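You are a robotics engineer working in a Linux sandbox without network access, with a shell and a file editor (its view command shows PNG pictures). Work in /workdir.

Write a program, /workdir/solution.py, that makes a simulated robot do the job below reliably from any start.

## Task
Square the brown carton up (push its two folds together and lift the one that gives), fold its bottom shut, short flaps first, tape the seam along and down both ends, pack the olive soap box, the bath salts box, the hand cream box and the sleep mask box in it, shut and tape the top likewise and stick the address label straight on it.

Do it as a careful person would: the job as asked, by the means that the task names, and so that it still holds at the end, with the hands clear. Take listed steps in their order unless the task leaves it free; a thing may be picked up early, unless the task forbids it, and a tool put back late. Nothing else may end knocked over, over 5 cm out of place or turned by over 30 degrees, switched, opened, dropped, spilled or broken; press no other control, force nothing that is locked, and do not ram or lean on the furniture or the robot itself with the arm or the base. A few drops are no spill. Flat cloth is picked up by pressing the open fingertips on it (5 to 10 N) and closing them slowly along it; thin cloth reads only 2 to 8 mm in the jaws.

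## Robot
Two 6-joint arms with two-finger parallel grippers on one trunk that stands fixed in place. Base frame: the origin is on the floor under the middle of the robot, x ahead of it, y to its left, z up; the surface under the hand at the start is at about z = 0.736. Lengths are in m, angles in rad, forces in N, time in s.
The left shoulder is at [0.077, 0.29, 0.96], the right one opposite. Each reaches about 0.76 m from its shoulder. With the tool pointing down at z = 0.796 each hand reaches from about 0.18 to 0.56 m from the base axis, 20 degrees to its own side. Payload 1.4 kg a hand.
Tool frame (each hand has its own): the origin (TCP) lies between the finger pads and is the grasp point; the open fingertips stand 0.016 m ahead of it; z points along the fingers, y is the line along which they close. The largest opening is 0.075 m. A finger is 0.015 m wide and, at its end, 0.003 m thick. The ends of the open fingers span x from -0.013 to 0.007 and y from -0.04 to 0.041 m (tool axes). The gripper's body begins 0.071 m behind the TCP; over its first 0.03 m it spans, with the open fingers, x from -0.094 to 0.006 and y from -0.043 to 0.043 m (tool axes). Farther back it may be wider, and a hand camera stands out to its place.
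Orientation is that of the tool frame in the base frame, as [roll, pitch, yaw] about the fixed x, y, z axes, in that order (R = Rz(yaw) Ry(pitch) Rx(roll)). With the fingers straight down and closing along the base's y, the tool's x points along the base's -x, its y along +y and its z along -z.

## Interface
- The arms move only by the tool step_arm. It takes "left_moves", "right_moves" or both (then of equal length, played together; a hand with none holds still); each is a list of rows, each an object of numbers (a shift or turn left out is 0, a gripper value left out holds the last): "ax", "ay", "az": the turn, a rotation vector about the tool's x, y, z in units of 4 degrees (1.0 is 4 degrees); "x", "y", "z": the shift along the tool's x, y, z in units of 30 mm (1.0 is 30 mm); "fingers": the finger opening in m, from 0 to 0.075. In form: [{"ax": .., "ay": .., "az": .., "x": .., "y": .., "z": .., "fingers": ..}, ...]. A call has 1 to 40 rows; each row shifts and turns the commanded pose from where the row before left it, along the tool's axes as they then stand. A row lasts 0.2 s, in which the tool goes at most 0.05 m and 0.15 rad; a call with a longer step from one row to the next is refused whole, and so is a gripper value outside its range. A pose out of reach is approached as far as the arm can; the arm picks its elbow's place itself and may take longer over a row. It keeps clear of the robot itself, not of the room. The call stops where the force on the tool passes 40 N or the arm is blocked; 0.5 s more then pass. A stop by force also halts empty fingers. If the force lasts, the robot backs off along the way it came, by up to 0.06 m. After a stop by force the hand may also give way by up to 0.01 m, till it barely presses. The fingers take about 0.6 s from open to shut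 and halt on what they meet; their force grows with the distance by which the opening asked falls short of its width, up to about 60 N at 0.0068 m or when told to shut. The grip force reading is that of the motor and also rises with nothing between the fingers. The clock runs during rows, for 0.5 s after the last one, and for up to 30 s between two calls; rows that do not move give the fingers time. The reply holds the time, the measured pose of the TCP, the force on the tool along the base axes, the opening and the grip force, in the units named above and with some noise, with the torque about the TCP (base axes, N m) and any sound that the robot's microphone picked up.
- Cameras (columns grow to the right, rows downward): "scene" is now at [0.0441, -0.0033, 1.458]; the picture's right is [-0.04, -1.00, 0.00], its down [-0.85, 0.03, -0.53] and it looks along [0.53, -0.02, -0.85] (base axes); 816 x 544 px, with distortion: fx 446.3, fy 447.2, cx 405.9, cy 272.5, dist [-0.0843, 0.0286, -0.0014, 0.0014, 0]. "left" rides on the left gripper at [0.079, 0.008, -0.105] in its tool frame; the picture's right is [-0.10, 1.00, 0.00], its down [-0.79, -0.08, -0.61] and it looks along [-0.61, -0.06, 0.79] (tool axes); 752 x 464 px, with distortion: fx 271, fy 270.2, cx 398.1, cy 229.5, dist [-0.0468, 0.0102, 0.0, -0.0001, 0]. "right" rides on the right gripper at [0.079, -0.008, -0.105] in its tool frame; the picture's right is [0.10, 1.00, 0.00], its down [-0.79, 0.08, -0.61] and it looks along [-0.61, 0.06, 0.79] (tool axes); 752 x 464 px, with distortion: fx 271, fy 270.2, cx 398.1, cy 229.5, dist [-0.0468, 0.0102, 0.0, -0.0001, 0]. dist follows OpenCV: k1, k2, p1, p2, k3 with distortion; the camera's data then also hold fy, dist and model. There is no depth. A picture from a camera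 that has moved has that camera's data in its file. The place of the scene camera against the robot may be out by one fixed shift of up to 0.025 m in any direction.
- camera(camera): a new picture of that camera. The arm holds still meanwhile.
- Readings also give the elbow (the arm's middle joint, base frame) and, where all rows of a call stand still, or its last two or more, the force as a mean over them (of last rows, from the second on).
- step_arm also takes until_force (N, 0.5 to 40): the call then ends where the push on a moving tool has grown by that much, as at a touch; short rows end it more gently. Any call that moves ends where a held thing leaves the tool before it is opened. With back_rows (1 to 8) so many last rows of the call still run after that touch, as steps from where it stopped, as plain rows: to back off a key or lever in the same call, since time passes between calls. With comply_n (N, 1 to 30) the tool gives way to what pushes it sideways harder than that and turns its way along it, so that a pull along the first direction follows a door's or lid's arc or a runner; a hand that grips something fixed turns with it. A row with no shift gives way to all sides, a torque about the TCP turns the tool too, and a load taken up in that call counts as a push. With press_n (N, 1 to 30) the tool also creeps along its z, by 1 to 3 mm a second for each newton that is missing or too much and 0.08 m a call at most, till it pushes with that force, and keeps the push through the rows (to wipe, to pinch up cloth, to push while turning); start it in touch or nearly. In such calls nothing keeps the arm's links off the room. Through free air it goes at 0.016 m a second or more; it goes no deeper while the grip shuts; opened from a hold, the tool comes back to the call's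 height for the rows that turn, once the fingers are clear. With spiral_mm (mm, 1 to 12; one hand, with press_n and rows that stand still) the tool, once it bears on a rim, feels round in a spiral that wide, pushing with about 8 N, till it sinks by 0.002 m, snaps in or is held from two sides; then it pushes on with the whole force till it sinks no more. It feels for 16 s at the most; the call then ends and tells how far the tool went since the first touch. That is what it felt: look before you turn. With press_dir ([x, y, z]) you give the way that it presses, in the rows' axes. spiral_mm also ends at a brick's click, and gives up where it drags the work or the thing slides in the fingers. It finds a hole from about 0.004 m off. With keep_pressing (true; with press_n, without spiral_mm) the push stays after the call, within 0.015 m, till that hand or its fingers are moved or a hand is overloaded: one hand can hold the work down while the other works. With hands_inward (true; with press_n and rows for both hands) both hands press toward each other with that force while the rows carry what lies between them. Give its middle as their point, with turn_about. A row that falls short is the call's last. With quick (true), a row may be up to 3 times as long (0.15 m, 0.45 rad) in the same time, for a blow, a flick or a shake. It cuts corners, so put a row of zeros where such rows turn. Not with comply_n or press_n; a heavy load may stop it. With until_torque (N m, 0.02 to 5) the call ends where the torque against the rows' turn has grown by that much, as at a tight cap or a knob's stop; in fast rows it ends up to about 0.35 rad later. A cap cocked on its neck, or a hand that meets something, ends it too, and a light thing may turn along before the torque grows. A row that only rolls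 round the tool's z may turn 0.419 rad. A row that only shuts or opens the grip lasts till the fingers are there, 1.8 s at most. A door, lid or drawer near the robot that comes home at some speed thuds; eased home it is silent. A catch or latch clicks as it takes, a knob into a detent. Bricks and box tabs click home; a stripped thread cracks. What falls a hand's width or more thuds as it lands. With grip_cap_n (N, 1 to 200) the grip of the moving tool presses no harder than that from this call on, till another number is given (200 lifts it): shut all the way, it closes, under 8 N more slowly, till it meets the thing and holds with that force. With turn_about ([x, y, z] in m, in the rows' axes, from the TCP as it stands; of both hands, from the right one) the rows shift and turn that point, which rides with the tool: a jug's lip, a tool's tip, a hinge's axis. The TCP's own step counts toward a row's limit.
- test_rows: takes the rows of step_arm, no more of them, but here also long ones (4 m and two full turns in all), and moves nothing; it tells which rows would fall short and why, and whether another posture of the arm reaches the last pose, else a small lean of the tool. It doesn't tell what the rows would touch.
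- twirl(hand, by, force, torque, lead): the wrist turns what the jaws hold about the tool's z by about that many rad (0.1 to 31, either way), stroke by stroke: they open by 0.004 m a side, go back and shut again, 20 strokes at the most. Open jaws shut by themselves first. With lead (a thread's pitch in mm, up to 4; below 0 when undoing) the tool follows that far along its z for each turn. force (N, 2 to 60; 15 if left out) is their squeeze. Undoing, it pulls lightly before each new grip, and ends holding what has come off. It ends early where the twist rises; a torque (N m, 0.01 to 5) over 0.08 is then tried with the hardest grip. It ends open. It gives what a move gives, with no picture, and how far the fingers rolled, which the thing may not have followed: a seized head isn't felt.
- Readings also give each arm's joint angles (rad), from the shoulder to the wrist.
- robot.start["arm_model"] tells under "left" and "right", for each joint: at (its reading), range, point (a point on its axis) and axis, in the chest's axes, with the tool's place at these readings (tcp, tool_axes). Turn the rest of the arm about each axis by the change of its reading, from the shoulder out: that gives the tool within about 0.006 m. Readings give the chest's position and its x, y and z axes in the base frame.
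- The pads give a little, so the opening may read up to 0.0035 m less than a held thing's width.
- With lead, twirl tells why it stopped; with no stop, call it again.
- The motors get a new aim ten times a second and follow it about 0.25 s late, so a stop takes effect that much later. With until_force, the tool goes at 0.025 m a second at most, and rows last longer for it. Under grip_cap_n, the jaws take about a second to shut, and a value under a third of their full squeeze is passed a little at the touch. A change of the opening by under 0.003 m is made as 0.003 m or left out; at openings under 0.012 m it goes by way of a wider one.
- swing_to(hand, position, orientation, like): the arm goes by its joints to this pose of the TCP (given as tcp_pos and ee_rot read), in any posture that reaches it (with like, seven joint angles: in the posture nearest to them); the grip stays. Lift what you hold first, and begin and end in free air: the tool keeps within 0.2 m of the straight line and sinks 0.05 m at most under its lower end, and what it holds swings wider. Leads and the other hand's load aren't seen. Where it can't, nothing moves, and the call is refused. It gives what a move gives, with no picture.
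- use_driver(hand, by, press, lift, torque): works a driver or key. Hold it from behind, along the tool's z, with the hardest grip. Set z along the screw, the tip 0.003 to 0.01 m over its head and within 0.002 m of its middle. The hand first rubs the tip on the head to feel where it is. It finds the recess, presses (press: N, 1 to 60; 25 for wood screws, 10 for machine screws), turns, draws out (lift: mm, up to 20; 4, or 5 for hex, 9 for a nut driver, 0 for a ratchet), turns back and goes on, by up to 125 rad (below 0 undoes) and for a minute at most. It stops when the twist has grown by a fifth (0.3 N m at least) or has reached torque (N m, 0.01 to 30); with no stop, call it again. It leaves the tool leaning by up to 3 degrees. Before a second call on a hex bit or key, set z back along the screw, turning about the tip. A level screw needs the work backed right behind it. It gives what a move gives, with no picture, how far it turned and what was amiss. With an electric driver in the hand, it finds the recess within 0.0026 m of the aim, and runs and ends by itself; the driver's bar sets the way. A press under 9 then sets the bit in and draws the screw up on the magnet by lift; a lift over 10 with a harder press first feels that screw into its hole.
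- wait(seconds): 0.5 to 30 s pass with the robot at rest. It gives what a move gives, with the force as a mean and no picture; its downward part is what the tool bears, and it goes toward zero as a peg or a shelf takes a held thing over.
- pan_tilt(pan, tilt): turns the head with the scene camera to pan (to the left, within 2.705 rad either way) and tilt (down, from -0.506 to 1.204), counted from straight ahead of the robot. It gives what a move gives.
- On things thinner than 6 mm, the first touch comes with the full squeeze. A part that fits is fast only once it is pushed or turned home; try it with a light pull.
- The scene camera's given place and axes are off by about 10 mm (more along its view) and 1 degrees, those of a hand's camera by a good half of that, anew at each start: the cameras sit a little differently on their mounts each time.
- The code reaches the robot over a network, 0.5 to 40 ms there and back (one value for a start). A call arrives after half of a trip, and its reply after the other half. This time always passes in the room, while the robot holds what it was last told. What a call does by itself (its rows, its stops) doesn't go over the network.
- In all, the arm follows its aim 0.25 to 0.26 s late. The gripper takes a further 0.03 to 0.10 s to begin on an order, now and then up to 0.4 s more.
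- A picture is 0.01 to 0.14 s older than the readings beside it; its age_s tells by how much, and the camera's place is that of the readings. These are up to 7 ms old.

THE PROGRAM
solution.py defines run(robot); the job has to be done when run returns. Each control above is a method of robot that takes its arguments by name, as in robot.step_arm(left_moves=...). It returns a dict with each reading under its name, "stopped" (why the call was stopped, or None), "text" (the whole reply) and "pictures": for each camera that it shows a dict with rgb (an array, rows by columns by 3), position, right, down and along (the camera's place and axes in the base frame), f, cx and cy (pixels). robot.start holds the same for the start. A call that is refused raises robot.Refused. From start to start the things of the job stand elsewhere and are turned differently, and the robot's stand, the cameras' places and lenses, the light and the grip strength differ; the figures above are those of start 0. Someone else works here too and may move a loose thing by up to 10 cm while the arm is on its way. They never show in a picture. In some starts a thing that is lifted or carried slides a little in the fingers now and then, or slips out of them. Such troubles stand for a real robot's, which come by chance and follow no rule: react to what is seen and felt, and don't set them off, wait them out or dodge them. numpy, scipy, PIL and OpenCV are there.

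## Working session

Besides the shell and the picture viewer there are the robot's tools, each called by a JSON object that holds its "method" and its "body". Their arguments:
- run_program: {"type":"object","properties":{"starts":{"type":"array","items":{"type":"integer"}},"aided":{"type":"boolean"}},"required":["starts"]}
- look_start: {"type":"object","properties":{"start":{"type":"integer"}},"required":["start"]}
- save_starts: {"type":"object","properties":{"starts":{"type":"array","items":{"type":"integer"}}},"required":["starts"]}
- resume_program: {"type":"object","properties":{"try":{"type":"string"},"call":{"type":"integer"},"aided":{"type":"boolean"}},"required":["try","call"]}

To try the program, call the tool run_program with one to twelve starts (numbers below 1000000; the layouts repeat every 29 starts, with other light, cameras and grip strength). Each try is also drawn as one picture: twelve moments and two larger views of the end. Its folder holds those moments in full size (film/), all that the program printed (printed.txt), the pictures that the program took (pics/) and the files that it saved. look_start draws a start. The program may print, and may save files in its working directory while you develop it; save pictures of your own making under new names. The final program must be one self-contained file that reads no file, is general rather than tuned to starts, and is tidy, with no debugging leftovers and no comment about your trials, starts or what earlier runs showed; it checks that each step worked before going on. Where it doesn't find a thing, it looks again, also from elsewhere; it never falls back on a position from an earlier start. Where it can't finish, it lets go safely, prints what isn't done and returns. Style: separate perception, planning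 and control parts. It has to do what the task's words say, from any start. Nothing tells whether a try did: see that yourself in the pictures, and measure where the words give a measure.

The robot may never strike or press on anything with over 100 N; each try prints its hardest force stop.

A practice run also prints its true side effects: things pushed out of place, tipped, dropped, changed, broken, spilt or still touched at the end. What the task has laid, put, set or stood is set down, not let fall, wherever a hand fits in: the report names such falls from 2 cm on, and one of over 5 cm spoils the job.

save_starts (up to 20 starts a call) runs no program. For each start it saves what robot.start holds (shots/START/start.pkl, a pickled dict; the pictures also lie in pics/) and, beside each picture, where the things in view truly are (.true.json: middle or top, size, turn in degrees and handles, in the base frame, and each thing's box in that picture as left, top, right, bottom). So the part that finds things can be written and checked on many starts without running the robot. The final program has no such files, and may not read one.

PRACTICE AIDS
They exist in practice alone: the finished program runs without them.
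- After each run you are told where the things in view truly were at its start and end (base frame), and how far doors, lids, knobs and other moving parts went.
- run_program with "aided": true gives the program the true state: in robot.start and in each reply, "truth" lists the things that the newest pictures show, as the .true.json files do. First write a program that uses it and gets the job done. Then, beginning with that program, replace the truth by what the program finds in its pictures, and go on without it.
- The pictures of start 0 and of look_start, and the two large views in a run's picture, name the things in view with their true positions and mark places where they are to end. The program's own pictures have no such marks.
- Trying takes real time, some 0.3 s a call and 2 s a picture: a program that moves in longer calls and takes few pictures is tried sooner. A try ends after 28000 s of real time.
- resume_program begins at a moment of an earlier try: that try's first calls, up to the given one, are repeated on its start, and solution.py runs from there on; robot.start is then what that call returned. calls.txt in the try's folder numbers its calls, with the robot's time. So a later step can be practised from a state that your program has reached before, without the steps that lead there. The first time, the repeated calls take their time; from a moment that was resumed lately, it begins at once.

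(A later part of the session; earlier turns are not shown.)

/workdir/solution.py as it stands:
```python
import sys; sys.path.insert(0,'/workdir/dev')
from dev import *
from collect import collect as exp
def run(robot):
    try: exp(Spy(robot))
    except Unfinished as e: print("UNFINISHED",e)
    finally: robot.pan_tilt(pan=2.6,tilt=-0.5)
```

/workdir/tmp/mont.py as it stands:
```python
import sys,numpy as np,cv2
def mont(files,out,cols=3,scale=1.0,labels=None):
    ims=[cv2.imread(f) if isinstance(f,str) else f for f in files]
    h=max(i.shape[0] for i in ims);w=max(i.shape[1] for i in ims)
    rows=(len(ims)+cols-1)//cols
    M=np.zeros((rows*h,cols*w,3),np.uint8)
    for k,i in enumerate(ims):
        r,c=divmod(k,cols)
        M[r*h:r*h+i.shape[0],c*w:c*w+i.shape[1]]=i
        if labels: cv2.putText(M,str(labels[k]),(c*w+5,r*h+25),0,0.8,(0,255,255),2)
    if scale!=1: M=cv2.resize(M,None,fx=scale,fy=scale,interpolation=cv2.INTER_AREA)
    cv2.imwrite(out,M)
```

```bash
cd /workdir && cat dev/dev.py
```

```text
import os;os.environ['OPENBLAS_NUM_THREADS']='1'
"dev helpers: all of src plus logging, truth, snapshots"
import sys,pickle,os,glob,types
sys.path.insert(0,'/workdir/dev');sys.path.insert(0,'/workdir/tmp')
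_m=types.ModuleType('sol');sys.modules['sol']=_m
for _f in sorted(glob.glob('/workdir/src/*.py')): exec(compile(open(_f).read(),_f,'exec'),_m.__dict__)
from sol import *
import sol
from mont import mont
np.set_printoptions(precision=4,suppress=True,linewidth=190)
class Spy:
    def __init__(s,robot): s.robot=robot;s.start=robot.start;s.Refused=robot.Refused;s.n=0;s.T={};s.now={};s.note(robot.start)
    def note(s,r):
        s.now={t['name']:t for t in r.get('truth') or []};s.T.update(s.now)
    def __getattr__(s,name):
        def f(**kw):
            s.n+=1;r=getattr(s.robot,name)(**kw);s.note(r)
            ex=[l for l in r['text'].split('\n') if not l.startswith(('t:','left_','right_','chest','head','taken')) and 'joints allow' not in l]
            if ex: print('  #%d'%s.n,' | '.join(ex)[:300])
            return r
        return f
_look=Rig.look
def look(s,name='scene'):
    v=_look(s,name);v.truth=dict(s.robot.now);v.n=s.robot.n;v.aim=dict(s.aim)
    d=dict(v.__dict__);pickle.dump(d,open('view_%04d.pkl'%s.robot.n,'wb'));return v
Rig.look=look
def show(rig,*hands,tag=''):
    print('#%d %s'%(rig.robot.n,tag),' | '.join('%s %s lag%s a%s P%s w%.1f'%(h[0],np.round(rig.where(h),3),np.round(rig.lag(h)*1000).astype(int),np.round(deg(turn_of(rig.pose(h)[1]@rig.aim[h][1].T))).astype(int),np.round(rig.push(h)).astype(int),rig.width(h)*1000) for h in hands or HANDS))
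def state(rig,cam='scene',extra=()):
    T=rig.look(cam).truth if cam else rig.robot.now
    c=T.get('brown carton',{})
    print('   #%d CARTON'%rig.robot.n,c.get('centre'),c.get('yaw'),c.get('tilt'),' '.join('%s=%g'%(''.join(w[0] for w in k.split()[2:]),v['now']) for k,v in sorted(T.items()) if 'now' in v and abs(v['now'])>.5),*[(k,T[k]['centre'],T[k]['yaw'],T[k]['tilt']) for k in extra if k in T])
    return T
def snap(rig,name,obj=None):
    r=rig.robot;rig.robot=None;rd=rig.reading;rig.reading={k:v for k,v in rd.items() if k!='pictures'}
    pickle.dump((rig,obj,r.n,r.T),open('snap_%s.pkl'%name,'wb'));rig.robot=r;print('SNAP',name,'call',r.n)
def rundir(run): return glob.glob('/workdir/runs/%s*'%run)[0]
def restore(robot,run,name):
    rig,obj,n,T=pickle.load(open(rundir(run)+'/snap_%s.pkl'%name,'rb'));rig.robot=robot;robot.n=n;rig.__dict__.setdefault('held',{h:np.zeros((0,4)) for h in HANDS});rig.__dict__.setdefault('load',{h:(0.,TIP) for h in HANDS});rig.__dict__.setdefault('point',{h:TIP for h in HANDS});robot.T={**T,**robot.T};return rig,obj
def loadview(f):
    v=View.__new__(View);v.__dict__.update(pickle.load(open(f,'rb')));return v
def views(run): return [loadview(f) for f in sorted(glob.glob(rundir(run)+'/view_*.pkl'))]
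def view(run,n): return loadview(rundir(run)+'/view_%04d.pkl'%n)
def bgr(v,g=.75): return (255*(v.rgb[:,:,::-1]/255.)**g).astype(np.uint8).copy()
def out(im): cv2.imwrite('/workdir/tmp/m0.png',im)
def true_flat(T):
    c=T['brown carton inside'];R=rot_z(rad(c['yaw']));p=np.array(c['top'])+R@[.08,.0443,0];p[2]=c['top'][2]-.084;return p,R
def calib_poses(hand,C,n=8):
    rng=np.random.default_rng(1);Q=[];s=SIDE[hand]
    cp0=vec(.079,.008*s,-.105);z=vec(-.61,-.06*s,.79);dn=vec(-.79,0,-.61)
    while len(Q)<120:
        p=vec(rng.uniform(.27,.55),rng.uniform(-.6,.3),rng.uniform(.93,1.06));R=tool(rng.uniform(-130,130),rng.uniform(-10,60),rng.uniform(-70,70))
        cp=p+R@cp0;v=R.T@(C-cp)
        if cp[2]<.92 or cp[0]<.22 or v@z<.1 or abs(v[1]/(v@z))>.4 or not -.5<(v@dn)/(v@z)<-.2 or not .27<norm(v)<.5 or TrueArm(hand).slack((p,R))<.12: continue
        Q.append(NOMINAL[hand].joints((p,R)))
    Q=np.array(Q);pick=[0]
    while len(pick)<n: pick.append(int(np.min([norm(Q-Q[k],axis=1) for k in pick],0).argmax()))
    return [Q[k] for k in pick]
PARK={'left':(vec(.22,.47,1.0),tool(25,10)),'right':(vec(.2,-.6,1.0),tool(-35,10))}
def do_calib(rig,carton):
    sw(rig,**PARK);rig.turn_head(-.15,1.0);V=[rig.look()];tips=[]
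    for h in HANDS:
        Q=calib_poses(h,carton[0]);q0=rig.joints(h);W=[]
        while Q:
            q0=Q.pop(int(np.argmin([np.abs(q-q0).sum() for q in Q])));sw(rig,**{h:NOMINAL[h].forward(q0)});W.append(rig.look(h))
        sw(rig,**{h:PARK[h]});V+=W;t=find_fingertips(W);print('tips',t)
        if t is not None: tips.append((W[0],t))
    for reaches in [(50,50,35,20,10,5,3,3),(10,5,3,3)]:
        S=[(v,sight_flat_carton(v,carton,reaches)) for v in V];S=[s for s in S if s[1]]
        carton,rms=calibrate(rig,carton,S,tips);print(len(S),'of',len(V),'rms',rms,carton[0],deg(heading(carton[1][:,0])))
        for v in V: rig.correct(v)
    for h in HANDS: rig.aim[h]=rig.pose(h);print(h,np.round(deg(rig.arm[h].offset),1),np.round((rig.arm[h].shoulder-NOMINAL[h].shoulder)*1000),np.round(rig.mount[h]*1000))
    return carton
def tpose(t):
    return vec(*t['centre']),rot_z(rad(t['yaw']))
def chk(rig,**kw):
    for h,P in kw.items():
        for p in (P if isinstance(P,list) else [P]):
            s=rig.arm[h].slack(p)
            if s<0: print('!! slack',h,round(s,2),np.round(p[0],3),np.round(deg(rig.arm[h].joints(p))))
def go(rig,step=.03,fingers=None,hold=0,**kw):
    chk(rig,**kw);return rig.move(step=step,fingers=fingers,hold=hold,**kw)
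def sw(rig,**kw):
    chk(rig,**kw);return rig.sweep(**{h:[rig.arm[h].joints(p) for p in (P if isinstance(P,list) else [P])] for h,P in kw.items()})
def look_pose(rig,hand,target,eye,free=.3):
    "tool pose that puts the hand camera at eye and target in the free upper half of the picture; best slack over rolls"
    s=SIDE[hand];cp=vec(.079,.008*s,-.105);z=unit(vec(-.61,-.06*s,.79)-free*vec(-.79,0,-.61));d=unit(np.subtract(target,eye))
    ax=cross(z,d);R0=turn(unit(ax)*np.arctan2(norm(ax),z@d))
    P=[(np.array(eye)-turn(d*a)@R0@cp,turn(d*a)@R0) for a in rad(np.arange(0,360,10))]
    return max(P,key=lambda p:min(rig.arm[hand].slack(p),.3)-.1*p[1][2,0])
ROLLER=vec(.141,-.05,0)
def gun_at(roller,travel,elev):
    a=rad(elev);U=-(np.cos(a)*travel+np.sin(a)*UP);V=-np.sin(a)*travel+np.cos(a)*UP;R=np.column_stack([U,V,cross(U,V)])
    return np.asarray(roller)-R@ROLLER,R
def gunerr(rig,TG):
    g=rig.robot.now.get('red tape gun')
    if g:
        G=compose(rig.pose('right'),invert(TG));c=local(G,g['centre']);h=local(G,g['handles'][0]);d=c-h
        print('   gun centre err mm',np.round(c*1000,1),'turn W,V',np.round(deg([np.arctan2(d[1],d[0])-np.arctan2(.018,.0934),np.arctan2(d[2],d[0])]),1))
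_call=Rig.call
def call(s,name,**kw):
    r=_call(s,name,**kw)
    if name in('step_arm','wait','swing_to'):
        with open('log.pkl','ab') as f: pickle.dump(dict(n=s.robot.n,sent=dict(s.sent),q={h:s.read_joints(h) for h in HANDS},F={h:np.r_[s.reading[h+'_ft_force'],s.reading[h+'_moment']] for h in HANDS},stopped=r['stopped'] or 'out of reach' in r['text']),f)
    return r
Rig.call=call
def logs(run):
    L=[]
    with open(rundir(run)+'/log.pkl','rb') as f:
        while True:
            try: L.append(pickle.load(f))
            except EOFError: return L

def regun(rig,TG):
    "gun-in-hand from truth (roll about U assumed 0)"
    g=rig.robot.now.get('red tape gun')
    if not g: return TG
    G=compose(rig.pose('right'),invert(TG));c=local(G,g['centre']);h=local(G,g['handles'][0]);d=c-h
    E=(c,rot_y(-np.arctan2(d[2],d[0])));TG=compose(invert(E),TG)
    rig.load['right']=(4.3,local(TG,(.026,0,-.01)));rig.point['right']=local(TG,ROLLER);return TG

WN=['front','right','back','left']
def true_carton(T,guess=None,quiet=True):
    "Carton (UPPER = named bottom) from the truth entries"
    ang=[rad(T['brown carton %s wall'%n]['now']) if n!='back' else np.pi-rad(T['brown carton back wall']['now']) for n in WN[1:] if 'brown carton %s wall'%n in T]
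    c=Carton((np.zeros(3),np.eye(3)),ang[0] if ang else (guess.angle if guess else SQUARE),None if guess is None else guess.flaps);A=[];B=[]
    names=['brown carton']+['brown carton %s wall'%n for n in WN[1:]]+['brown carton %s %s flap'%(n,e) for e in('bottom','top') for n in WN]
    for i,n in enumerate(names[4:]):
        if n in T: c.flaps[i//4,i%4]=rad(T[n]['now'])
    def fit():
        A=[];B=[]
        for i,(n,p) in enumerate(zip(names,c.panels())):
            if n in T:
                A.append(p[0][0]);B.append(T[n]['centre'])
                if i>=4: A.append(c.flap(i%4,i//4-1)[0]);B.append(T[n]['pivot'])
        A=np.array(A);B=np.array(B)
        if len(A)<3: return None,None
        R=Rotation.align_vectors(B-B.mean(0),A-A.mean(0))[0].as_matrix();P=(B.mean(0)-R@A.mean(0),R)
        return P,place(P,A)-B
    P,e=fit()
    if P is None: return guess
    if not ang:
        def f(x): c.angle=x[0];return fit()[1].ravel()
        f(least_squares(f,[c.angle]).x);P,e=fit()
    if not quiet: print('truth fit',np.round(e*1000,1).tolist())
    c.pose=P;return c
def cstate(rig,cam='scene',guess=None,tag=''):
    T=rig.look(cam).truth if cam else rig.robot.now
    c=true_carton(T,guess)
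    if c is None: print('   no carton');return
    fl=[' '.join('%d'%round(T['brown carton %s %s flap'%(n,e)]['now']) if 'brown carton %s %s flap'%(n,e) in T else '?' for n in WN) for e in('bottom','top')]
    print('   #%d %s C%s yaw%.0f z%s th%.1f bot[%s] top[%s]'%(rig.robot.n,tag,np.round(c.pose[0],3),deg(heading(c.pose[1][:,0])),np.round(c.pose[1][:,2],2),deg(c.angle),*fl))
    return c
def rowof(a,b):
    s,R=compose(invert(a),b);return dict(zip(("x","y","z","ax","ay","az"),np.r_[s/0.03,deg(turn_of(R))/4].tolist()))

def true_boxes(T,skip=()):
    return [(tpose(t),vec(*t['size'])/2) for n,t in T.items() if 'size' in t and 'centre' in t and not n.startswith('brown carton') and n not in skip]+[LEAFLET]
def travel(rig,hand,goal,boxes,table=.741,**kw):
    S=Space(rig,table,boxes);e=S.ease(**{hand:goal})
    if e<0: print('!! ease',hand,round(e,3),round(rig.arm[hand].slack(goal),2))
    way=S.route(hand,rig.arm[hand].joints(rig.aim[hand]),rig.arm[hand].joints(goal))
    if way is None: raise Unfinished('no route')
    return rig.sweep(**{hand:way},**kw)
def flap_grip(c,wall,end=UPPER,along=0.,depth=.025,tilt=0.,flip=0,angle=None):
    return compose(c.flap(wall,end,angle),(vec(along,0,FLAP-depth),rot_y(tilt)@rot_z(np.pi*flip)@DOWN))
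def back(p,d): return shifted(p,-p[1][:,2]*d)

_follow=Rig.follow
def follow(s,*a,**k):
    if not _follow(s,*a,**k):
        if STRICT[0]: show(s);cstate(s);raise Unfinished('stopped')
        return False
    return True
STRICT=[1];Rig.follow=follow
LEAFLET=((vec(.75,-.3,.87),np.eye(3)),vec(.1,.2,.14))
def fake_rig():
    r=types.SimpleNamespace(start=pickle.load(open('/workdir/shots/14/start.pkl','rb')));return Rig(r)
def on_flap(c,wall,a,r,R,along=0.,off=.004,end=UPPER):
    return holding(place(c.flap(wall,end,a),(along,-BOARD/2-off,r)),R,vec(0,0,.012))
def press(rig,h,c,wall,A,R,r=.06,along=0.,N=3.,end=UPPER):
    out=[]
    for a in np.atleast_1d(A):
        f=c.flap(wall,end,rad(a));out.append(pushing(holding(place(f,(along,-BOARD/2,r)),R,rig.point[h]),N*f[1][:,1]))
    return out
def arc(a,b): return np.linspace(a,b,2+int(abs(b-a)/15))
def leaning(c,h,lean,fwd=0.,y='long',flip=1):
    "hand from its own end of the carton, leaning outward; closing along the long or short axis"
    W=c.wall(END_WALL[h])[1];z=W[:,1]*np.tan(rad(lean))-UP+c.pose[1][:,1]*np.tan(rad(fwd))
    return pointing(z,-c.pose[1][:,0] if y=='long' else -W[:,0]*flip)
def track(rig,h,poses,step=.008,gain=.7,quiet=False,**other):
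    go(rig,step=step,**{h:poses},**other);P=rig.aim[h];n=unit(P[2]) if norm(push_of(P)) else np.zeros(3)
    want=shifted(P,n*(rig.lag(h)@n));rig.trim[h]=np.clip(rig.trim[h]+gain*(rig.arm[h].joints(want)-rig.joints(h)),-.25,.25)
    if not quiet: show(rig,h)
class Taper:
    def __init__(s,c,TG): s.c,s.TG,s.tr=c,TG,-c.pose[1][:,0]
    def at(s,p,e,F): return pushing(compose(gun_at(place(s.c.pose,p),s.tr,e),s.TG),s.c.pose[1]@F)
    def W(s,depth,e,N,gap=0,side=1): return s.at((side*(.1265+gap),0,.0525-depth),e,-side*N*X)
    def K(s,a,e,N,side=1):
        n=vec(side*np.cos(rad(a)),0,np.sin(rad(a)));return s.at(vec(side*.107,0,.0455)+.0195*n,e,-N*n)
    def T(s,x,e,N): return s.at((x,0,.065),e,-N*UP)
GUN_BALLS=np.array([(u,-.018,0,.018) for u in (-.14,-.115,-.09,-.04)]+[(.04+.028*np.cos(a),.01+.028*np.sin(a),0,.031) for a in np.arange(6)*np.pi/3]+[(.141,-.05,w,.015) for w in (-.014,.014)]+[(.11,-.033,w,.016) for w in (-.014,.014)])
def hold_gun(rig,TG): rig.held['right']=np.c_[local(TG,GUN_BALLS[:,:3]),GUN_BALLS[:,3]]
def fetch_gun(rig,O):
    robot=rig.robot;g=robot.T['red tape gun'];GG=tpose(g);rig.grip(right=.06)
    P=(place(GG,(-.075,-.018,-.003)),tool(g['yaw'],0))
    travel(rig,'right',shifted(P,UP*.08),O);rig.settle('right');go(rig,right=P,step=.015);rig.grip(right=.028)
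    P2=swung(P,place(GG,(.04,.01,0)),UP*rad(27));go(rig,right=[blend(P,P2,.5),P2],step=.01);rig.grip(right=.06)
    go(rig,right=shifted(P2,UP*.08));g=state(rig,'right',['red tape gun'])['red tape gun'];return take_gun(rig,O,tpose(g))
def take_gun(rig,O,GG):
    P=(place(GG,(-.06,-.018,-.003)),GG[1]@tool(180,0))
    travel(rig,'right',shifted(P,UP*.08),O,fingers=dict(right=.06));rig.settle('right');go(rig,right=P,step=.015);rig.settle('right');rig.grip(right=0.0)
    TG=compose(invert(GG),P);rig.load['right']=(4.3,local(TG,(.026,0,-.01)));rig.point['right']=local(TG,ROLLER);hold_gun(rig,TG)
    go(rig,right=shifted(P,UP*.2),step=.025);return TG,GG
EDGE=vec(.006,0,.016)
def clamp(h,spin,lean,y=0.,z=0.,gap=0.):
    "tool pose in the carton's frame; spin 0 = fingers along -z, 90 = along +y"
    n=X*SIDE[h];d=rot_x(spin)@-UP;zt=np.cos(lean)*d+np.sin(lean)*n
    return holding(vec(0,y,z)-n*(.114+gap),pointing(zt,cross(d,n)),EDGE)
def rolled(P,a,table,lift):
    "carton pose turned by a about its long axis, lowest point lift over the table"
    R=P[1]@rot_x(a);low=min((R@vec(0,y,z))[2] for y in(-.084,.084) for z in(-.1315,.0525))
    return vec(P[0][0],P[0][1],table-low+lift),R
def put_gun(rig,TG,GG,O):
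    P=compose(GG,TG);travel(rig,'right',shifted(P,.06*UP),O);rig.settle('right');go(rig,right=shifted(P,.002*UP),step=.012)
    rig.load['right']=(0.,TIP);rig.point['right']=TIP;rig.held['right']=np.zeros((0,4));rig.trim['right']*=0
    go(rig,right=P,hold=1);show(rig,'right');rig.grip(right=.06);go(rig,right=shifted(P,.08*UP))
def tape(rig,c,TG):
    h='right';t=Taper(c,TG);L=rig.aim['left'];robot=rig.robot;q=dict(quiet=1)
    S=Space(rig,.741,true_boxes(robot.T,['red tape gun']),[(c.pose,vec(.114,.084,.0525))],left=0)
    HL=lambda x:holding(place(c.pose,(np.clip(x[0],-.09,.08),np.clip(x[1],-.06,.065),.0525)),tool(x[2],np.clip(x[3],0,62),x[4]))
    Rs=[t.T(-.102,62,6),t.at((-.132,0,.067),55,0*X),t.W(.012,40,0,.006,-1),t.W(.05,40,4,0,-1),t.W(.05,60,0,0.02,-1)]
    hold,v=search(lambda x:S.ease(left=pushing(HL(x),-12*UP+3*t.tr),right=Rs),(-.06,.06,-90,55,-25),(.03,.01,15,10,30),enough=.03,rounds=20,tries=2);print('hold',hold,v)
    go(rig,right=t.W(.055,108,0,.012),step=.015);rig.settle('right')
    track(rig,h,t.W(.055,108,5),left=pushing(L,-12*UP-3*t.tr),**q);track(rig,h,t.W(.03,108,5),**q);track(rig,h,t.W(.01,108,4))
    track(rig,h,t.at((.1265,0,.069),104,0*X),left=L,**q);track(rig,h,t.at((.097,0,.069),100,0*X),**q);track(rig,h,t.T(.097,98,7));track(rig,h,t.T(.06,90,7))
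    go(rig,left=shifted(L[:2],t.tr*.04+UP*.05))
    L=HL(hold);O=true_boxes(robot.T,['red tape gun'])+c.panels()
    travel(rig,'left',shifted(back(L,.03),.01*UP),O,fingers=dict(left=0));rig.settle('left')
    for x in (.02,-.03,-.07): track(rig,h,t.T(x,80+x*200,7),**q)
    go(rig,left=pushing(L,-12*UP),step=.01)
    track(rig,h,t.T(-.102,62,6));track(rig,h,t.at((-.104,0,.067),62,0*X),**q);track(rig,h,t.at((-.132,0,.067),55,0*X),**q);track(rig,h,t.W(.012,40,0,.006,-1))
    track(rig,h,t.W(.012,40,4.5,0,-1),left=pushing(L,-12*UP+3*t.tr))
    for d in (.035,.055): track(rig,h,t.W(d,40,4.5,0,-1))
    cstate(rig,None,c)
    for e in (46,52,58,64): track(rig,h,t.W(.055,e,4,0,-1))
    track(rig,h,t.W(.055,60,0,.03,-1),left=pushing(L,-10*UP));go(rig,left=[L,shifted(back(L,.05),.03*UP)],step=.02);rig.trim[h]*=0
def pinch(rig,c,at,way,N=5,table=.741,log=True):
    "closed fingertips on both end walls at carton (y,z)=at; way: (point, yaw, down force)"
    robot=rig.robot;O=true_boxes(robot.T);rig.point={h:TIP for h in HANDS}
    F0=(place(c.pose,(0,*at)),rot_z(heading(c.pose[1][:,0])));Fs=[(p,rot_z(a)) for p,a,_ in way]
    def G(x,h,gap=0):
        s,l,r=rad(x[:3] if h=='left' else x[3:]);l=np.clip(l,.6,1.15);r=np.clip(r,-.26,.26)+SQUARE*SIDE[h];n=X*SIDE[h];d=rot_x(s)@-UP
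        return holding(-n*(.114+gap),pointing(np.cos(l)*d+np.sin(l)*n,cross(d,n))@rot_z(r))
    S=Space(rig,table,O,left=0,right=0);B=hand_balls(0);B=B[B[:,2]<-.02]
    def ease(x): return min(S.ease(**{h:[compose(F0,G(x,h,.02))]+[compose(P,G(x,h)) for P in Fs] for h in HANDS}),*[(-SIDE[h]*place(G(x,h),B[:,:3])[:,0]-.114-B[:,3]).min()+.005 for h in HANDS])
    x,v=search(ease,(20,55,0,20,45,0),(20,10,10)*2,enough=.015);print('pinch',np.round(x),v)
    for h in HANDS: rig.trim[h]*=0;travel(rig,h,compose(F0,G(x,h,.02)),O+c.panels(),fingers={h:0})
    rig.settle(*HANDS)
    A=lambda P,h,N,D=0:pushing(compose(P,G(x,h)),N*SIDE[h]*P[1][:,0]-D*UP)
    go(rig,step=.01,**{h:[A(F0,h,0),A(F0,h,N)] for h in HANDS});show(rig)
    for P,w in zip(Fs,way):
        go(rig,step=.012,**{h:A(P,h,N,w[2]) for h in HANDS})
        if log: cc=cstate(rig,None,c);print('      ',np.round(local(cc.pose,[rig.where(h) for h in HANDS])*1000).astype(int).tolist())
    show(rig);go(rig,step=.01,**{h:[A(P,h,0),compose(P,G(x,h,.025))] for h in HANDS});return cstate(rig,'scene',c)
def carry(rig,c,Fs,N=11,table=.741):
    robot=rig.robot;O=true_boxes(robot.T);rig.point={h:TIP for h in HANDS}
    def G(x,h,gap=0):
        s,l,r=rad(x[:3] if h=='left' else x[3:]);l=np.clip(l,.6,1.15);r=np.clip(r,-.26,.26)+SQUARE*SIDE[h];n=X*SIDE[h];d=rot_x(s)@-UP
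        return holding(-n*(.114+gap),pointing(np.cos(l)*d+np.sin(l)*n,cross(d,n))@rot_z(r))
    S=Space(rig,table,O,left=0,right=0);B=hand_balls(0);B=B[B[:,2]<-.02]
    def ease(x): return min(S.ease(**{h:[compose(Fs[0],G(x,h,.02))]+[compose(P,G(x,h)) for P in Fs] for h in HANDS}),*[(-SIDE[h]*place(G(x,h),B[:,:3])[:,0]-.114-B[:,3]).min()+.005 for h in HANDS])
    x,v=search(ease,(65,52,0,65,45,0),(20,10,10)*2,enough=.015);print('pinch',np.round(x),v)
    for h in HANDS: rig.trim[h]*=0;travel(rig,h,compose(Fs[0],G(x,h,.025)),O+c.panels(),fingers={h:0})
    rig.settle(*HANDS)
    A=lambda P,h,N,D=0:pushing(compose(P,G(x,h)),N*SIDE[h]*P[1][:,0]-D*UP)
    go(rig,step=.01,**{h:[A(Fs[0],h,0),A(Fs[0],h,N)] for h in HANDS});show(rig)
    for P in Fs[1:]:
        go(rig,step=.015,**{h:A(P,h,N,2*(P is Fs[-1])-.5) for h in HANDS})
        cc=cstate(rig,None,c);print('      ',np.round(local(cc.pose,[rig.where(h) for h in HANDS])*1000).astype(int).tolist())
    show(rig);go(rig,step=.01,**{h:[A(P,h,0),compose(P,G(x,h,.025))] for h in HANDS});return cstate(rig,'scene',c)
```

```bash
cd /workdir && for r in 021 022 028 029 032; do echo "=== $r"; sed -n '3,$p' runs/${r}_*/solution.py | grep -v "^def run\|try: exp\|except Unf\|finally: robot"; done
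```

```text
=== 021
def exp(robot):
    rig,F=restore(robot,'010','cal')
    for h in HANDS: rig.anchor(h)
    lean=lambda d,a:-UP*np.cos(rad(a))+d*np.sin(rad(a))
    for i,(la,lb) in enumerate([(3,-3),(12,6),(20,14)]):
        if i: F=(true_flat(robot.T)[0]+vec(-.002,-.003,0),true_flat(robot.T)[1])
        ex,ey=F[1][:,0],F[1][:,1]
        RL=pointing(lean(ex,la),-ex);RR=pointing(lean(-ex,lb),-ex)
        L0=holding(place(F,(-.202,0,.001)),RL);R0=holding(place(F,(.202,0,.001)),RR)
        sw(rig,left=shifted(L0,UP*.06),right=shifted(R0,UP*.06),) ;rig.grip(left=0.0,right=0.0)
        go(rig,left=shifted(L0,UP*.02),right=shifted(R0,UP*.02));rig.settle(*HANDS)
        go(rig,left=pushing(L0,-UP*1),right=pushing(R0,-UP*1),step=.006)
        L=shifted(L0,ex*.008);R=shifted(R0,-ex*.008)
        go(rig,left=pushing(L,-UP*4+ex*8),right=pushing(R,-ex*8),step=.004);show(rig);state(rig)
        R=shifted(R,UP*.02)
        for f in (10,15,20,25,30):
            go(rig,left=pushing(L,-UP*5+ex*f),right=pushing(R,-ex*f-UP*f*.06),step=.004);show(rig,tag=f);T=state(rig,None)
            if T.get('brown carton left wall',{}).get('now',0)>4: break
        rig.look('left');rig.look('right')
        if T.get('brown carton left wall',{}).get('now',0)>4:
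            snap(rig,'popped',F);return
        go(rig,left=pushing(L,-UP*4+ex*8),right=pushing(shifted(R,-UP*.02),-ex*8),step=.004)
        go(rig,left=[L0,shifted(L0,UP*.06)],right=[R0,shifted(R0,UP*.06)],step=.01);state(rig)
=== 022
def exp(robot):
    rig,F=restore(robot,'021','popped')
    ex,ey=F[1][:,0],F[1][:,1]
    L=rig.aim['left'][:2];R=rig.aim['right'][:2];RR=R[1]
    c0=rig.where('right');R=holding(c0,RR)
    go(rig,left=pushing(L,-UP*2+ex*3),right=pushing(R,-ex*3),step=.004);show(rig);state(rig,None)
    arc=lambda a:.16*(ex*np.cos(rad(a))+UP*np.sin(rad(a)))
    def at(a,f):
        d=-unit(.22*ex+arc(a))
        go(rig,left=pushing(L,-UP*2+ex*f*abs(d@ex)),right=pushing(holding(c0+arc(a)-arc(13.1),RR),d*f+UP*.5),step=.008)
    for f in (2,4,6,8):
        at(17,f);show(rig,tag=f);state(rig,None)
    for a,f in ((25,6),(40,4),(60,3)):
        at(a,f);show(rig,tag=a);state(rig,None)
    state(rig);rig.look('right')
    snap(rig,'sixty',F)
    p=c0+arc(60)-arc(13.1)
    for a in (75,90):
        q=p+ex*.16*(np.cos(rad(a))-.5)+UP*.006
        go(rig,left=pushing(L,-UP*2+ex*1),right=pushing(holding(q,RR),-ex*1),step=.008);show(rig,tag=a);state(rig,None)
    state(rig)
    go(rig,left=pushing(L,-UP*2),right=holding(q+ex*.1,RR),step=.008);state(rig,None);rig.wait(5);state(rig)
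=== 028
def exp(robot):
    rig,F=restore(robot,'022','sixty')
    ex,ey=F[1][:,0],F[1][:,1]
    L=rig.aim['left'][:2];RR=rig.aim['right'][1]
    B=place(F,(.03,0,.004))
    def on(a,r,out=.008):
        a=rad(a);return holding(B+r*(ex*np.cos(a)+UP*np.sin(a))+out*(ex*np.sin(a)-UP*np.cos(a)),RR)
    L=swung(L,place(L,TIP),-ey*rad(12))
    go(rig,left=pushing(L,-UP*2+ex*1),right=pushing(on(75,.145),-ex*1),step=.008)
    go(rig,left=pushing(L,-UP*2+ex*1),right=pushing(on(88,.14),-ex*1-UP*.5),step=.008);show(rig);cstate(rig)
    for i in range(4): rig.wait(30);show(rig,'right');cstate(rig,None)
    for a in (80,70,60,40): go(rig,right=shifted(on(88,.14),ex*.16*np.cos(rad(a))),step=.008);cstate(rig,None)
    cstate(rig);snap(rig,'held',F)
=== 029
def shape(th): return Carton((vec(.46,0,1.0),rot_y(-rad(55))@rot_z(rad(-90))),rad(th))
G=lambda c,d=0:{h:back(flap_grip(c,END_WALL[h],flip=h=='left',along=-.03*(h=='left')),d) for h in HANDS}
def exp(robot):
    rig,F=restore(robot,'028','held')
    c=true_carton(view('028',117).truth);table=F[0][2];O=true_boxes(robot.T)
    ex,ey=F[1][:,0],F[1][:,1]
    go(rig,left=shifted(rig.aim['left'],UP*.1-ex*.02),right=shifted(rig.aim['right'],UP*.05))
    rig.grip(right=.06,left=.05)
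    g=flap_grip(c,LEFT,along=-.03,depth=.02,flip=1);g=swung(g,g[0],c.flap(LEFT)[1][:,0]*rad(47));n=-c.flap(LEFT)[1][:,1]
    travel(rig,'right',(vec(.33,-.35,1.03),tool(0,30)),O+c.panels());travel(rig,'left',shifted(g,-ey*.025+UP*.005),O+c.panels())
    go(rig,left=g,step=.015);rig.settle('left');rig.grip(left=.028);cstate(rig,guess=c)
    go(rig,left=shifted(g,UP*.04+ey*.005),step=.01,fingers={'left':0.0},hold=2);show(rig,'left');cstate(rig,guess=c)
    go(rig,left=shifted(g,UP*.22),step=.02);cstate(rig,guess=c)
    c=shape(38);go(rig,left=G(c)['left'],step=.02);rig.settle('left');c=cstate(rig,guess=c)
    travel(rig,'right',G(c,.055)['right'],O+c.panels());go(rig,right=G(c)['right'],step=.015);rig.settle('right');rig.grip(right=0);show(rig)
    def to(*ths):
        go(rig,step=.015,**{h:[G(shape(t))[h] for t in ths] for h in HANDS});show(rig);return cstate(rig,guess=c)
    to(40);snap(rig,'two',F)
    to(70,100,130);to(100,70);rig.grip(right=.075);cstate(rig,guess=c);rig.grip(right=0)
    to(100,130,150);to(120,90);rig.grip(right=.075);cstate(rig,guess=c);rig.grip(right=0)
    snap(rig,'bent',F)
=== 032
def shape(th): return Carton((vec(.46,0,1.0),rot_y(-rad(55))@rot_z(rad(-90))),rad(th))
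G=lambda c,d=0:{h:back(flap_grip(c,END_WALL[h],flip=h=='left',along=-.03*(h=='left')),d) for h in HANDS}
def exp(robot):
    rig,F=restore(robot,'029','two');table=F[0][2];O=true_boxes(robot.T);c=shape(90)
    def to(*ths):
        go(rig,step=.015,**{h:[G(shape(t))[h] for t in ths] for h in HANDS});return cstate(rig,None,guess=c)
    to(70,100,138);to(88)
    c=Carton((vec(.38,-.14,table+.1315),rot_z(rad(-90))));c.flaps[0,[1,3]]=rad([-15,-35])
    up=lambda P,d:{h:shifted(p,UP*d) for h,p in P.items()}
    go(rig,step=.02,**up(G(c),.02));rig.settle(*HANDS)
    go(rig,step=.008,**up(G(c),-.003));show(rig);c=cstate(rig,guess=c);snap(rig,'down',(F,c))
    R={h:rig.aim[h][1] for h in HANDS};c.angle=SQUARE
    def P(h,a,w,r=.045):
        out=-np.sign(R[h][:,1]@c.wall(END_WALL[h])[1][:,1])
        return holding(place(c.flap(END_WALL[h],UPPER,rad(a)),(-.03*(h=='left'),-BOARD/2,r)),R[h],vec(0,out*w/2,.016))
    def to(A,w):
        go(rig,step=.006,fingers=dict(left=w,right=w),**{h:[P(h,a,w) for a in A] for h in HANDS});show(rig);return cstate(rig,None,guess=c)
    to([-10],.025);to([10],.05);to([30],.05);cstate(rig,guess=c);to([50],.05);to([70],.05);to([90],.05);cstate(rig,guess=c);to([110,125],.05)
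    c=cstate(rig,guess=c);snap(rig,'short',(F,c))
    go(rig,step=.01,**up(rig.aim,.09));rig.wait(3);cstate(rig,guess=c)
```

```bash
cd /workdir && for r in 033 036 037 044 055 057 058; do echo "=== $r"; sed -n '3,$p' $(ls -d runs/${r}_* | head -1)/solution.py | grep -v "^def run\|try: exp\|except Unf\|finally: robot"; done
```

```text
=== 033
def exp(robot):
    rig,(F,c)=restore(robot,'032','down');table=F[0][2];O=true_boxes(robot.T);c.angle=SQUARE
    h='right';cr=c.flap(RIGHT,UPPER,0);A0=rig.aim[h]
    go(rig,step=.012,right=[swung(A0,cr[0],-cr[1][:,0]*rad(a)) for a in (10,20,30,40)]);show(rig);cstate(rig,guess=c)
    R=rig.aim[h][1]
    def P(a,w,lean,r=.05):
        Q=turn(cr[1][:,0]*rad(lean))@R
        out=-np.sign(Q[:,1]@cr[1][:,1])
        return holding(place(c.flap(RIGHT,UPPER,rad(a)),(0,-BOARD/2,r)),Q,vec(0,out*w/2,.016))
    def to(a,w,lean,r=.05):
        go(rig,step=.008,fingers=dict(right=w),right=P(a,w,lean,r));show(rig);return cstate(rig,None,guess=c)
    to(35,.02,5,.042);to(50,.045,15,.045);cstate(rig,guess=c);to(70,.05,25);to(90,.05,30);cstate(rig,guess=c);snap(rig,'one',(F,c))
    to(40,.05,30);to(15,.05,30);to(50,.05,30);to(90,.05,30);rig.wait(30);to(40,.05,30);to(15,.05,30);to(50,.05,30);to(90,.05,30);to(125,.05,40);cstate(rig,guess=c)
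    to(90,.05,30);to(60,.05,30);to(30,.05,30);rig.wait(20);cstate(rig,guess=c)
=== 036
def exp(robot):
    rig,(F,c)=restore(robot,'033','one');table=F[0][2];O=true_boxes(robot.T);c.angle=SQUARE;w=.035
    def st(cam=None): show(rig);return cstate(rig,cam,guess=c)
    RL=leaning(c,'left',30,25);RR=leaning(c,'right',30,0,'short',-1)
    rig.point['right']=vec(0,-.025,.016);rig.point['left']=vec(0,w/2,.016)
    go(rig,step=.008,right=press(rig,'right',c,RIGHT,75,leaning(c,'right',25,20),.05,0,3))
    go(rig,step=.008,fingers=dict(left=w),left=press(rig,'left',c,LEFT,arc(-15,80),RL,.055,-.02,2));st('scene')
    rig.point=dict(left=TIP,right=TIP)
    go(rig,step=.012,fingers=dict(left=0,right=0),left=press(rig,'left',c,LEFT,100,RL,.045,.02,4),right=press(rig,'right',c,RIGHT,100,RR,.06,.02,3));st('scene')
    H=lambda x,z:pushing(holding(place(c.pose,(x,.03,SHORT_HINGE+z)),RR),-3*UP)
    go(rig,step=.01,right=[H(0,.0),H(-.045,-.002),H(-.045,-.015)]);st('scene')
    go(rig,step=.02,left=shifted(rig.aim['left'][:2],vec(0,.07,.1)));c=st();snap(rig,'shorts',(F,c))
    RL=leaning(c,'left',40,20,'short')
    travel(rig,'left',press(rig,'left',c,NEAR,-25,RL,.07,-.08,0)[0],O+c.panels())
    go(rig,step=.008,left=press(rig,'left',c,NEAR,arc(-10,40),RL,.065,-.08,1.5));st()
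    go(rig,step=.008,left=press(rig,'left',c,NEAR,arc(50,80),RL,.05,-.08,4));st('scene');snap(rig,'near',(F,c))
=== 037
def exp(robot):
    rig,(F,c)=restore(robot,'036','shorts');table=F[0][2];O=true_boxes(robot.T)
    def st(cam=None): show(rig);return cstate(rig,cam,guess=c)
    def off(h,v): go(rig,step=.02,**{h:shifted(rig.aim[h][:2],vec(*v))})
    off('right',(0,-.02,.13));c=st()
    R={h:leaning(c,h,35,0,'short') for h in HANDS}
    P=lambda A,N:{h:press(rig,h,c,END_WALL[h],A,R[h],.055,.02,N) for h in HANDS}
    for h in HANDS[::-1]: travel(rig,h,P(25,0)[h][0],O+c.panels())
    rig.settle(*HANDS)
    go(rig,step=.01,**P(arc(45,110),4));st();go(rig,step=.01,hold=8,**P(arc(120,135),4));st('scene')
    go(rig,step=.02,**P(arc(120,20),0));c=st('scene')
    RL=leaning(c,'left',40,20,'short');RR=leaning(c,'right',30,0,'short',-1)
    travel(rig,'left',press(rig,'left',c,NEAR,-25,RL,.07,-.08,0)[0],O+c.panels())
    H=lambda z:holding(place(c.pose,(-.05,.03,SHORT_HINGE+z)),RR)
    travel(rig,'right',H(.05),O+c.panels());rig.settle(*HANDS);go(rig,step=.01,right=pushing(H(-.02),-3*UP));st('scene');snap(rig,'held',(F,c))
    go(rig,step=.008,left=press(rig,'left',c,NEAR,arc(-10,40),RL,.06,-.08,2));st()
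    go(rig,step=.008,left=press(rig,'left',c,NEAR,arc(50,70),RL,.06,-.08,4));st('scene')
    off('right',(0.005,-.03,.13));c2=st();go(rig,step=.008,left=press(rig,'left',c,NEAR,[80,90],RL,.06,-.08,8));c=st('scene');snap(rig,'near',(F,c))
    RR=leaning(c,'right',50,-15,'short')
    travel(rig,'right',press(rig,'right',c,FAR,-25,RR,.07,-.02,0)[0],O+c.panels());rig.settle('right')
    go(rig,step=.008,right=press(rig,'right',c,FAR,arc(-10,40),RR,.06,-.02,2));st('scene')
    go(rig,step=.008,right=press(rig,'right',c,FAR,arc(50,90),RR,.06,-.02,7));c=st('scene');snap(rig,'far',(F,c))
=== 044
def exp(robot):
    rig,(F,c)=restore(robot,'037','held');table=F[0][2];O=true_boxes(robot.T)
    def st(cam=None): show(rig);return cstate(rig,cam,guess=c)
    def off(h,v): go(rig,step=.02,**{h:shifted(rig.aim[h][:2],vec(*v))})
    def G(h,a,N=0):
        t=rad(25 if h=='left' else 45)
        return pushing(compose(c.flap(NEAR if h=='left' else FAR,UPPER,rad(a)),(vec(-.1,0,.07),pointing((np.cos(t),0,-np.sin(t)),Y*SIDE[h]))),-N*UP)
    rig.grip(left=.04)
    travel(rig,'left',back(G('left',0),.05),O+c.panels());rig.settle('left');go(rig,step=.015,left=G('left',0));rig.grip(left=0)
    go(rig,step=.02,left=[G('left',a,2) for a in arc(10,45)]);st()
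    off('right',(0.005,-.03,.13));c=st();rig.grip(right=.04)
    P=(G('right',0)[0],G('right',18)[1]);travel(rig,'right',shifted(P,-.045*G('right',0)[1][:,2]),O+c.panels());rig.settle('right');go(rig,step=.015,right=P);rig.grip(right=0)
    go(rig,step=.02,right=[G('right',a,2) for a in arc(10,45)]);st('scene')
    c=Carton((vec(.43,-.17,c.pose[0][2]),rot_z(rad(-85))),c.angle)
    go(rig,step=.01,**{h:[shifted(rig.aim[h][:2],.01*UP),shifted(G(h,45),.01*UP),G(h,45,2)] for h in HANDS});st()
    go(rig,step=.02,hold=10,**{h:[G(h,a,3) for a in arc(55,80)] for h in HANDS});st()
    go(rig,step=.02,**{h:[G(h,a,0) for a in arc(65,42)] for h in HANDS})
    rig.grip(right=.035);go(rig,step=.02,right=[back(rig.aim['right'],.06),shifted(back(rig.aim['right'],.06),-.08*Y)])
    c=Carton((vec(.45,-.17,c.pose[0][2]),rot_z(rad(-55))),c.angle)
    go(rig,step=.015,left=[shifted(rig.aim['left'][:2],.005*UP),shifted(G('left',42),.005*UP),G('left',42,0)]);st()
    rig.grip(left=.035)
    go(rig,step=.02,left=back(rig.aim['left'],.05));c=st('scene');snap(rig,'longs',(F,c))
    O=true_boxes(robot.T,['red tape gun'])+c.panels();TG,GG=fetch_gun(rig,O)
    travel(rig,'right',compose(gun_at(place(c.pose,(.16,0,0.01)),-c.pose[1][:,0],105),TG),O);rig.settle('right');rig.look();gunerr(rig,TG);TG=regun(rig,TG)
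    RL=leaning(c,'left',45,0,'short');rig.grip(left=.075)
    H=lambda z,N=0:pushing(holding(place(c.pose,(-.075,0,.0525+z)),RL),-N*UP)
    travel(rig,'left',H(.08),O);rig.settle('left');go(rig,step=.01,left=H(.04,5));st()
    go(rig,step=.01,left=H(0,12),fingers=dict(left=.035));c=st('scene');snap(rig,'ready',(F,c,TG,GG))
    t=Taper(c,TG);h='right';L=rig.aim['left']
    go(rig,right=t.W(.055,108,0,.012),step=.015);rig.settle('right')
    track(rig,h,t.W(.055,108,5),left=pushing(L,-12*UP-3*t.tr));track(rig,h,t.W(.03,108,5));track(rig,h,t.W(.012,108,4));track(rig,h,t.K(20,106,2),left=L)
    track(rig,h,[t.K(a,100,1.5) for a in (45,70,90)]);track(rig,h,t.T(.085,95,5));st('scene');track(rig,h,t.T(.06,90,10))
    go(rig,left=shifted(L[:2],t.tr*.04+UP*.05));st()
    L=holding(place(c.pose,(-.03,.06,.0525)),tool(-92,55,-28));O=true_boxes(robot.T,['red tape gun'])+c.panels()
    travel(rig,'left',shifted(back(L,.03),.01*UP),O,fingers=dict(left=0));rig.settle('left')
    for x in (.02,-.03,-.08): track(rig,h,t.T(x,82+x*100,8))
    st('scene');go(rig,left=pushing(L,-10*UP),step=.01);st('scene');snap(rig,'top',(F,c,TG,GG))
=== 055
def exp(robot):
    rig,(F,c)=restore(robot,'049','lying');table=F[0][2]
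    c=cstate(rig,'scene',c)
    Fr=lambda z,a:(vec(.43,-.17,table+z),rot_z(rad(-95))@rot_x(-rad(a)))
    F0=lambda:(place(c.pose,(0,0,-.012)),rot_z(heading(c.pose[1][:,0])))
    c=carry(rig,c,[F0(),Fr(.15,10),Fr(.155,45),Fr(.11,80),Fr(.084,88)])
    if not robot.now: c.pose=rolled(c.pose,-SQUARE,table,0)
    snap(rig,'lying',(F,c))
    c=carry(rig,c,[F0(),Fr(.11,10),Fr(.118,50),Fr(.09,80),Fr(.0645,88)])
    snap(rig,'upright',(F,c))
=== 057
def exp(robot):
    rig,(F,c)=restore(robot,'049','lying');table=F[0][2]
    for h in HANDS: rig.trim[h]*=0
    c=cstate(rig,'scene',c);l=robot.T['address label'];O=true_boxes(robot.T,['address label'])+c.panels()
    L=(vec(*l['centre']),rot_z(rad(l['yaw']+90)))
    def lab(cam=None):
        T=rig.look(cam).truth if cam else robot.now;t=T.get('address label');show(rig,'left')
        if t: print('    label',t['centre'],t['yaw'],t.get('tilt'),t['size'],t['foot_top_z'],np.round(local(rig.pose('left'),t['centre'])*1000))
    P=compose(L,holding((-.057+.018,0,-.003),tool(0,65,90)))
    rig.grip(left=.036,right=.075)
    travel(rig,'right',(vec(.3,-.3,1.05),tool(0,30)),O)
    travel(rig,'left',shifted(P,vec(-.035,0,.005)),O);show(rig,'left');rig.settle('left');lab()
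    go(rig,left=P,step=.01);lab('left');rig.grip(left=0);lab('left')
    go(rig,left=shifted(P,vec(-.005,0,.02)),step=.008);lab('left')
    go(rig,left=shifted(P,vec(-.02,0,.06)),step=.008);lab('left')
    go(rig,left=shifted(P,vec(-.06,0,.14)),step=.015);lab('left');lab('scene')
    snap(rig,'label',(F,c))
=== 058
def exp(robot):
    rig,(F,c)=restore(robot,'057','label');table=F[0][2]
    O=true_boxes(robot.T,['address label'])+c.panels()
    def lab(cam=None):
        T=rig.look(cam).truth if cam else robot.now;t=T.get('address label');show(rig)
        if t: print('    label',np.round(local(c.pose,t['centre']),3),t['yaw'],t.get('tilt'),t['foot_top_z'],[k for k in t if k not in('name','centre','size','yaw','tilt','foot_top_z','box')])
    L=compose(c.pose,(vec(0,-.035,.0525),np.eye(3)))
    P=lambda x,z:compose(L,holding((x,0,z),tool(0,60,90)))
    D=lambda x,z,N=0:pushing(holding(place(L,(x,0,z)),leaning(c,'right',25,0,'short')),-N*UP)
    rig.trim['left']*=0;travel(rig,'left',P(-.013,.1),O);rig.settle('left');lab('scene')
    travel(rig,'right',D(.1,.06)[:2],O,fingers=dict(right=.045));rig.settle('right')
    go(rig,left=P(-.013,.062),step=.01);lab()
    go(rig,left=P(-.029,.04),step=.01);lab()
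    go(rig,left=P(-.038,.012),step=.01);lab('left')
    go(rig,right=[D(.04,.02),D(.04,0),D(.04,0,7)],step=.015);lab('scene')
    go(rig,right=[D(.04,.01),D(.015,.01),D(.015,0),D(.015,0,7)],step=.015);lab()
    rig.grip(left=.014);lab('left')
    go(rig,left=P(-.075,.018),step=.008);lab('left')
    go(rig,left=P(-.13,.06),step=.02);lab('left')
    x0=.015
    for x in (-.01,-.03,-.05): go(rig,right=[D(x0,.01),D(x,.01),D(x,0),D(x,0,7)],step=.015);x0=x;lab()
    go(rig,right=[D(x0,.02),D(.12,.08)]);lab('left');lab('scene');rig.wait(10);lab('right')
```

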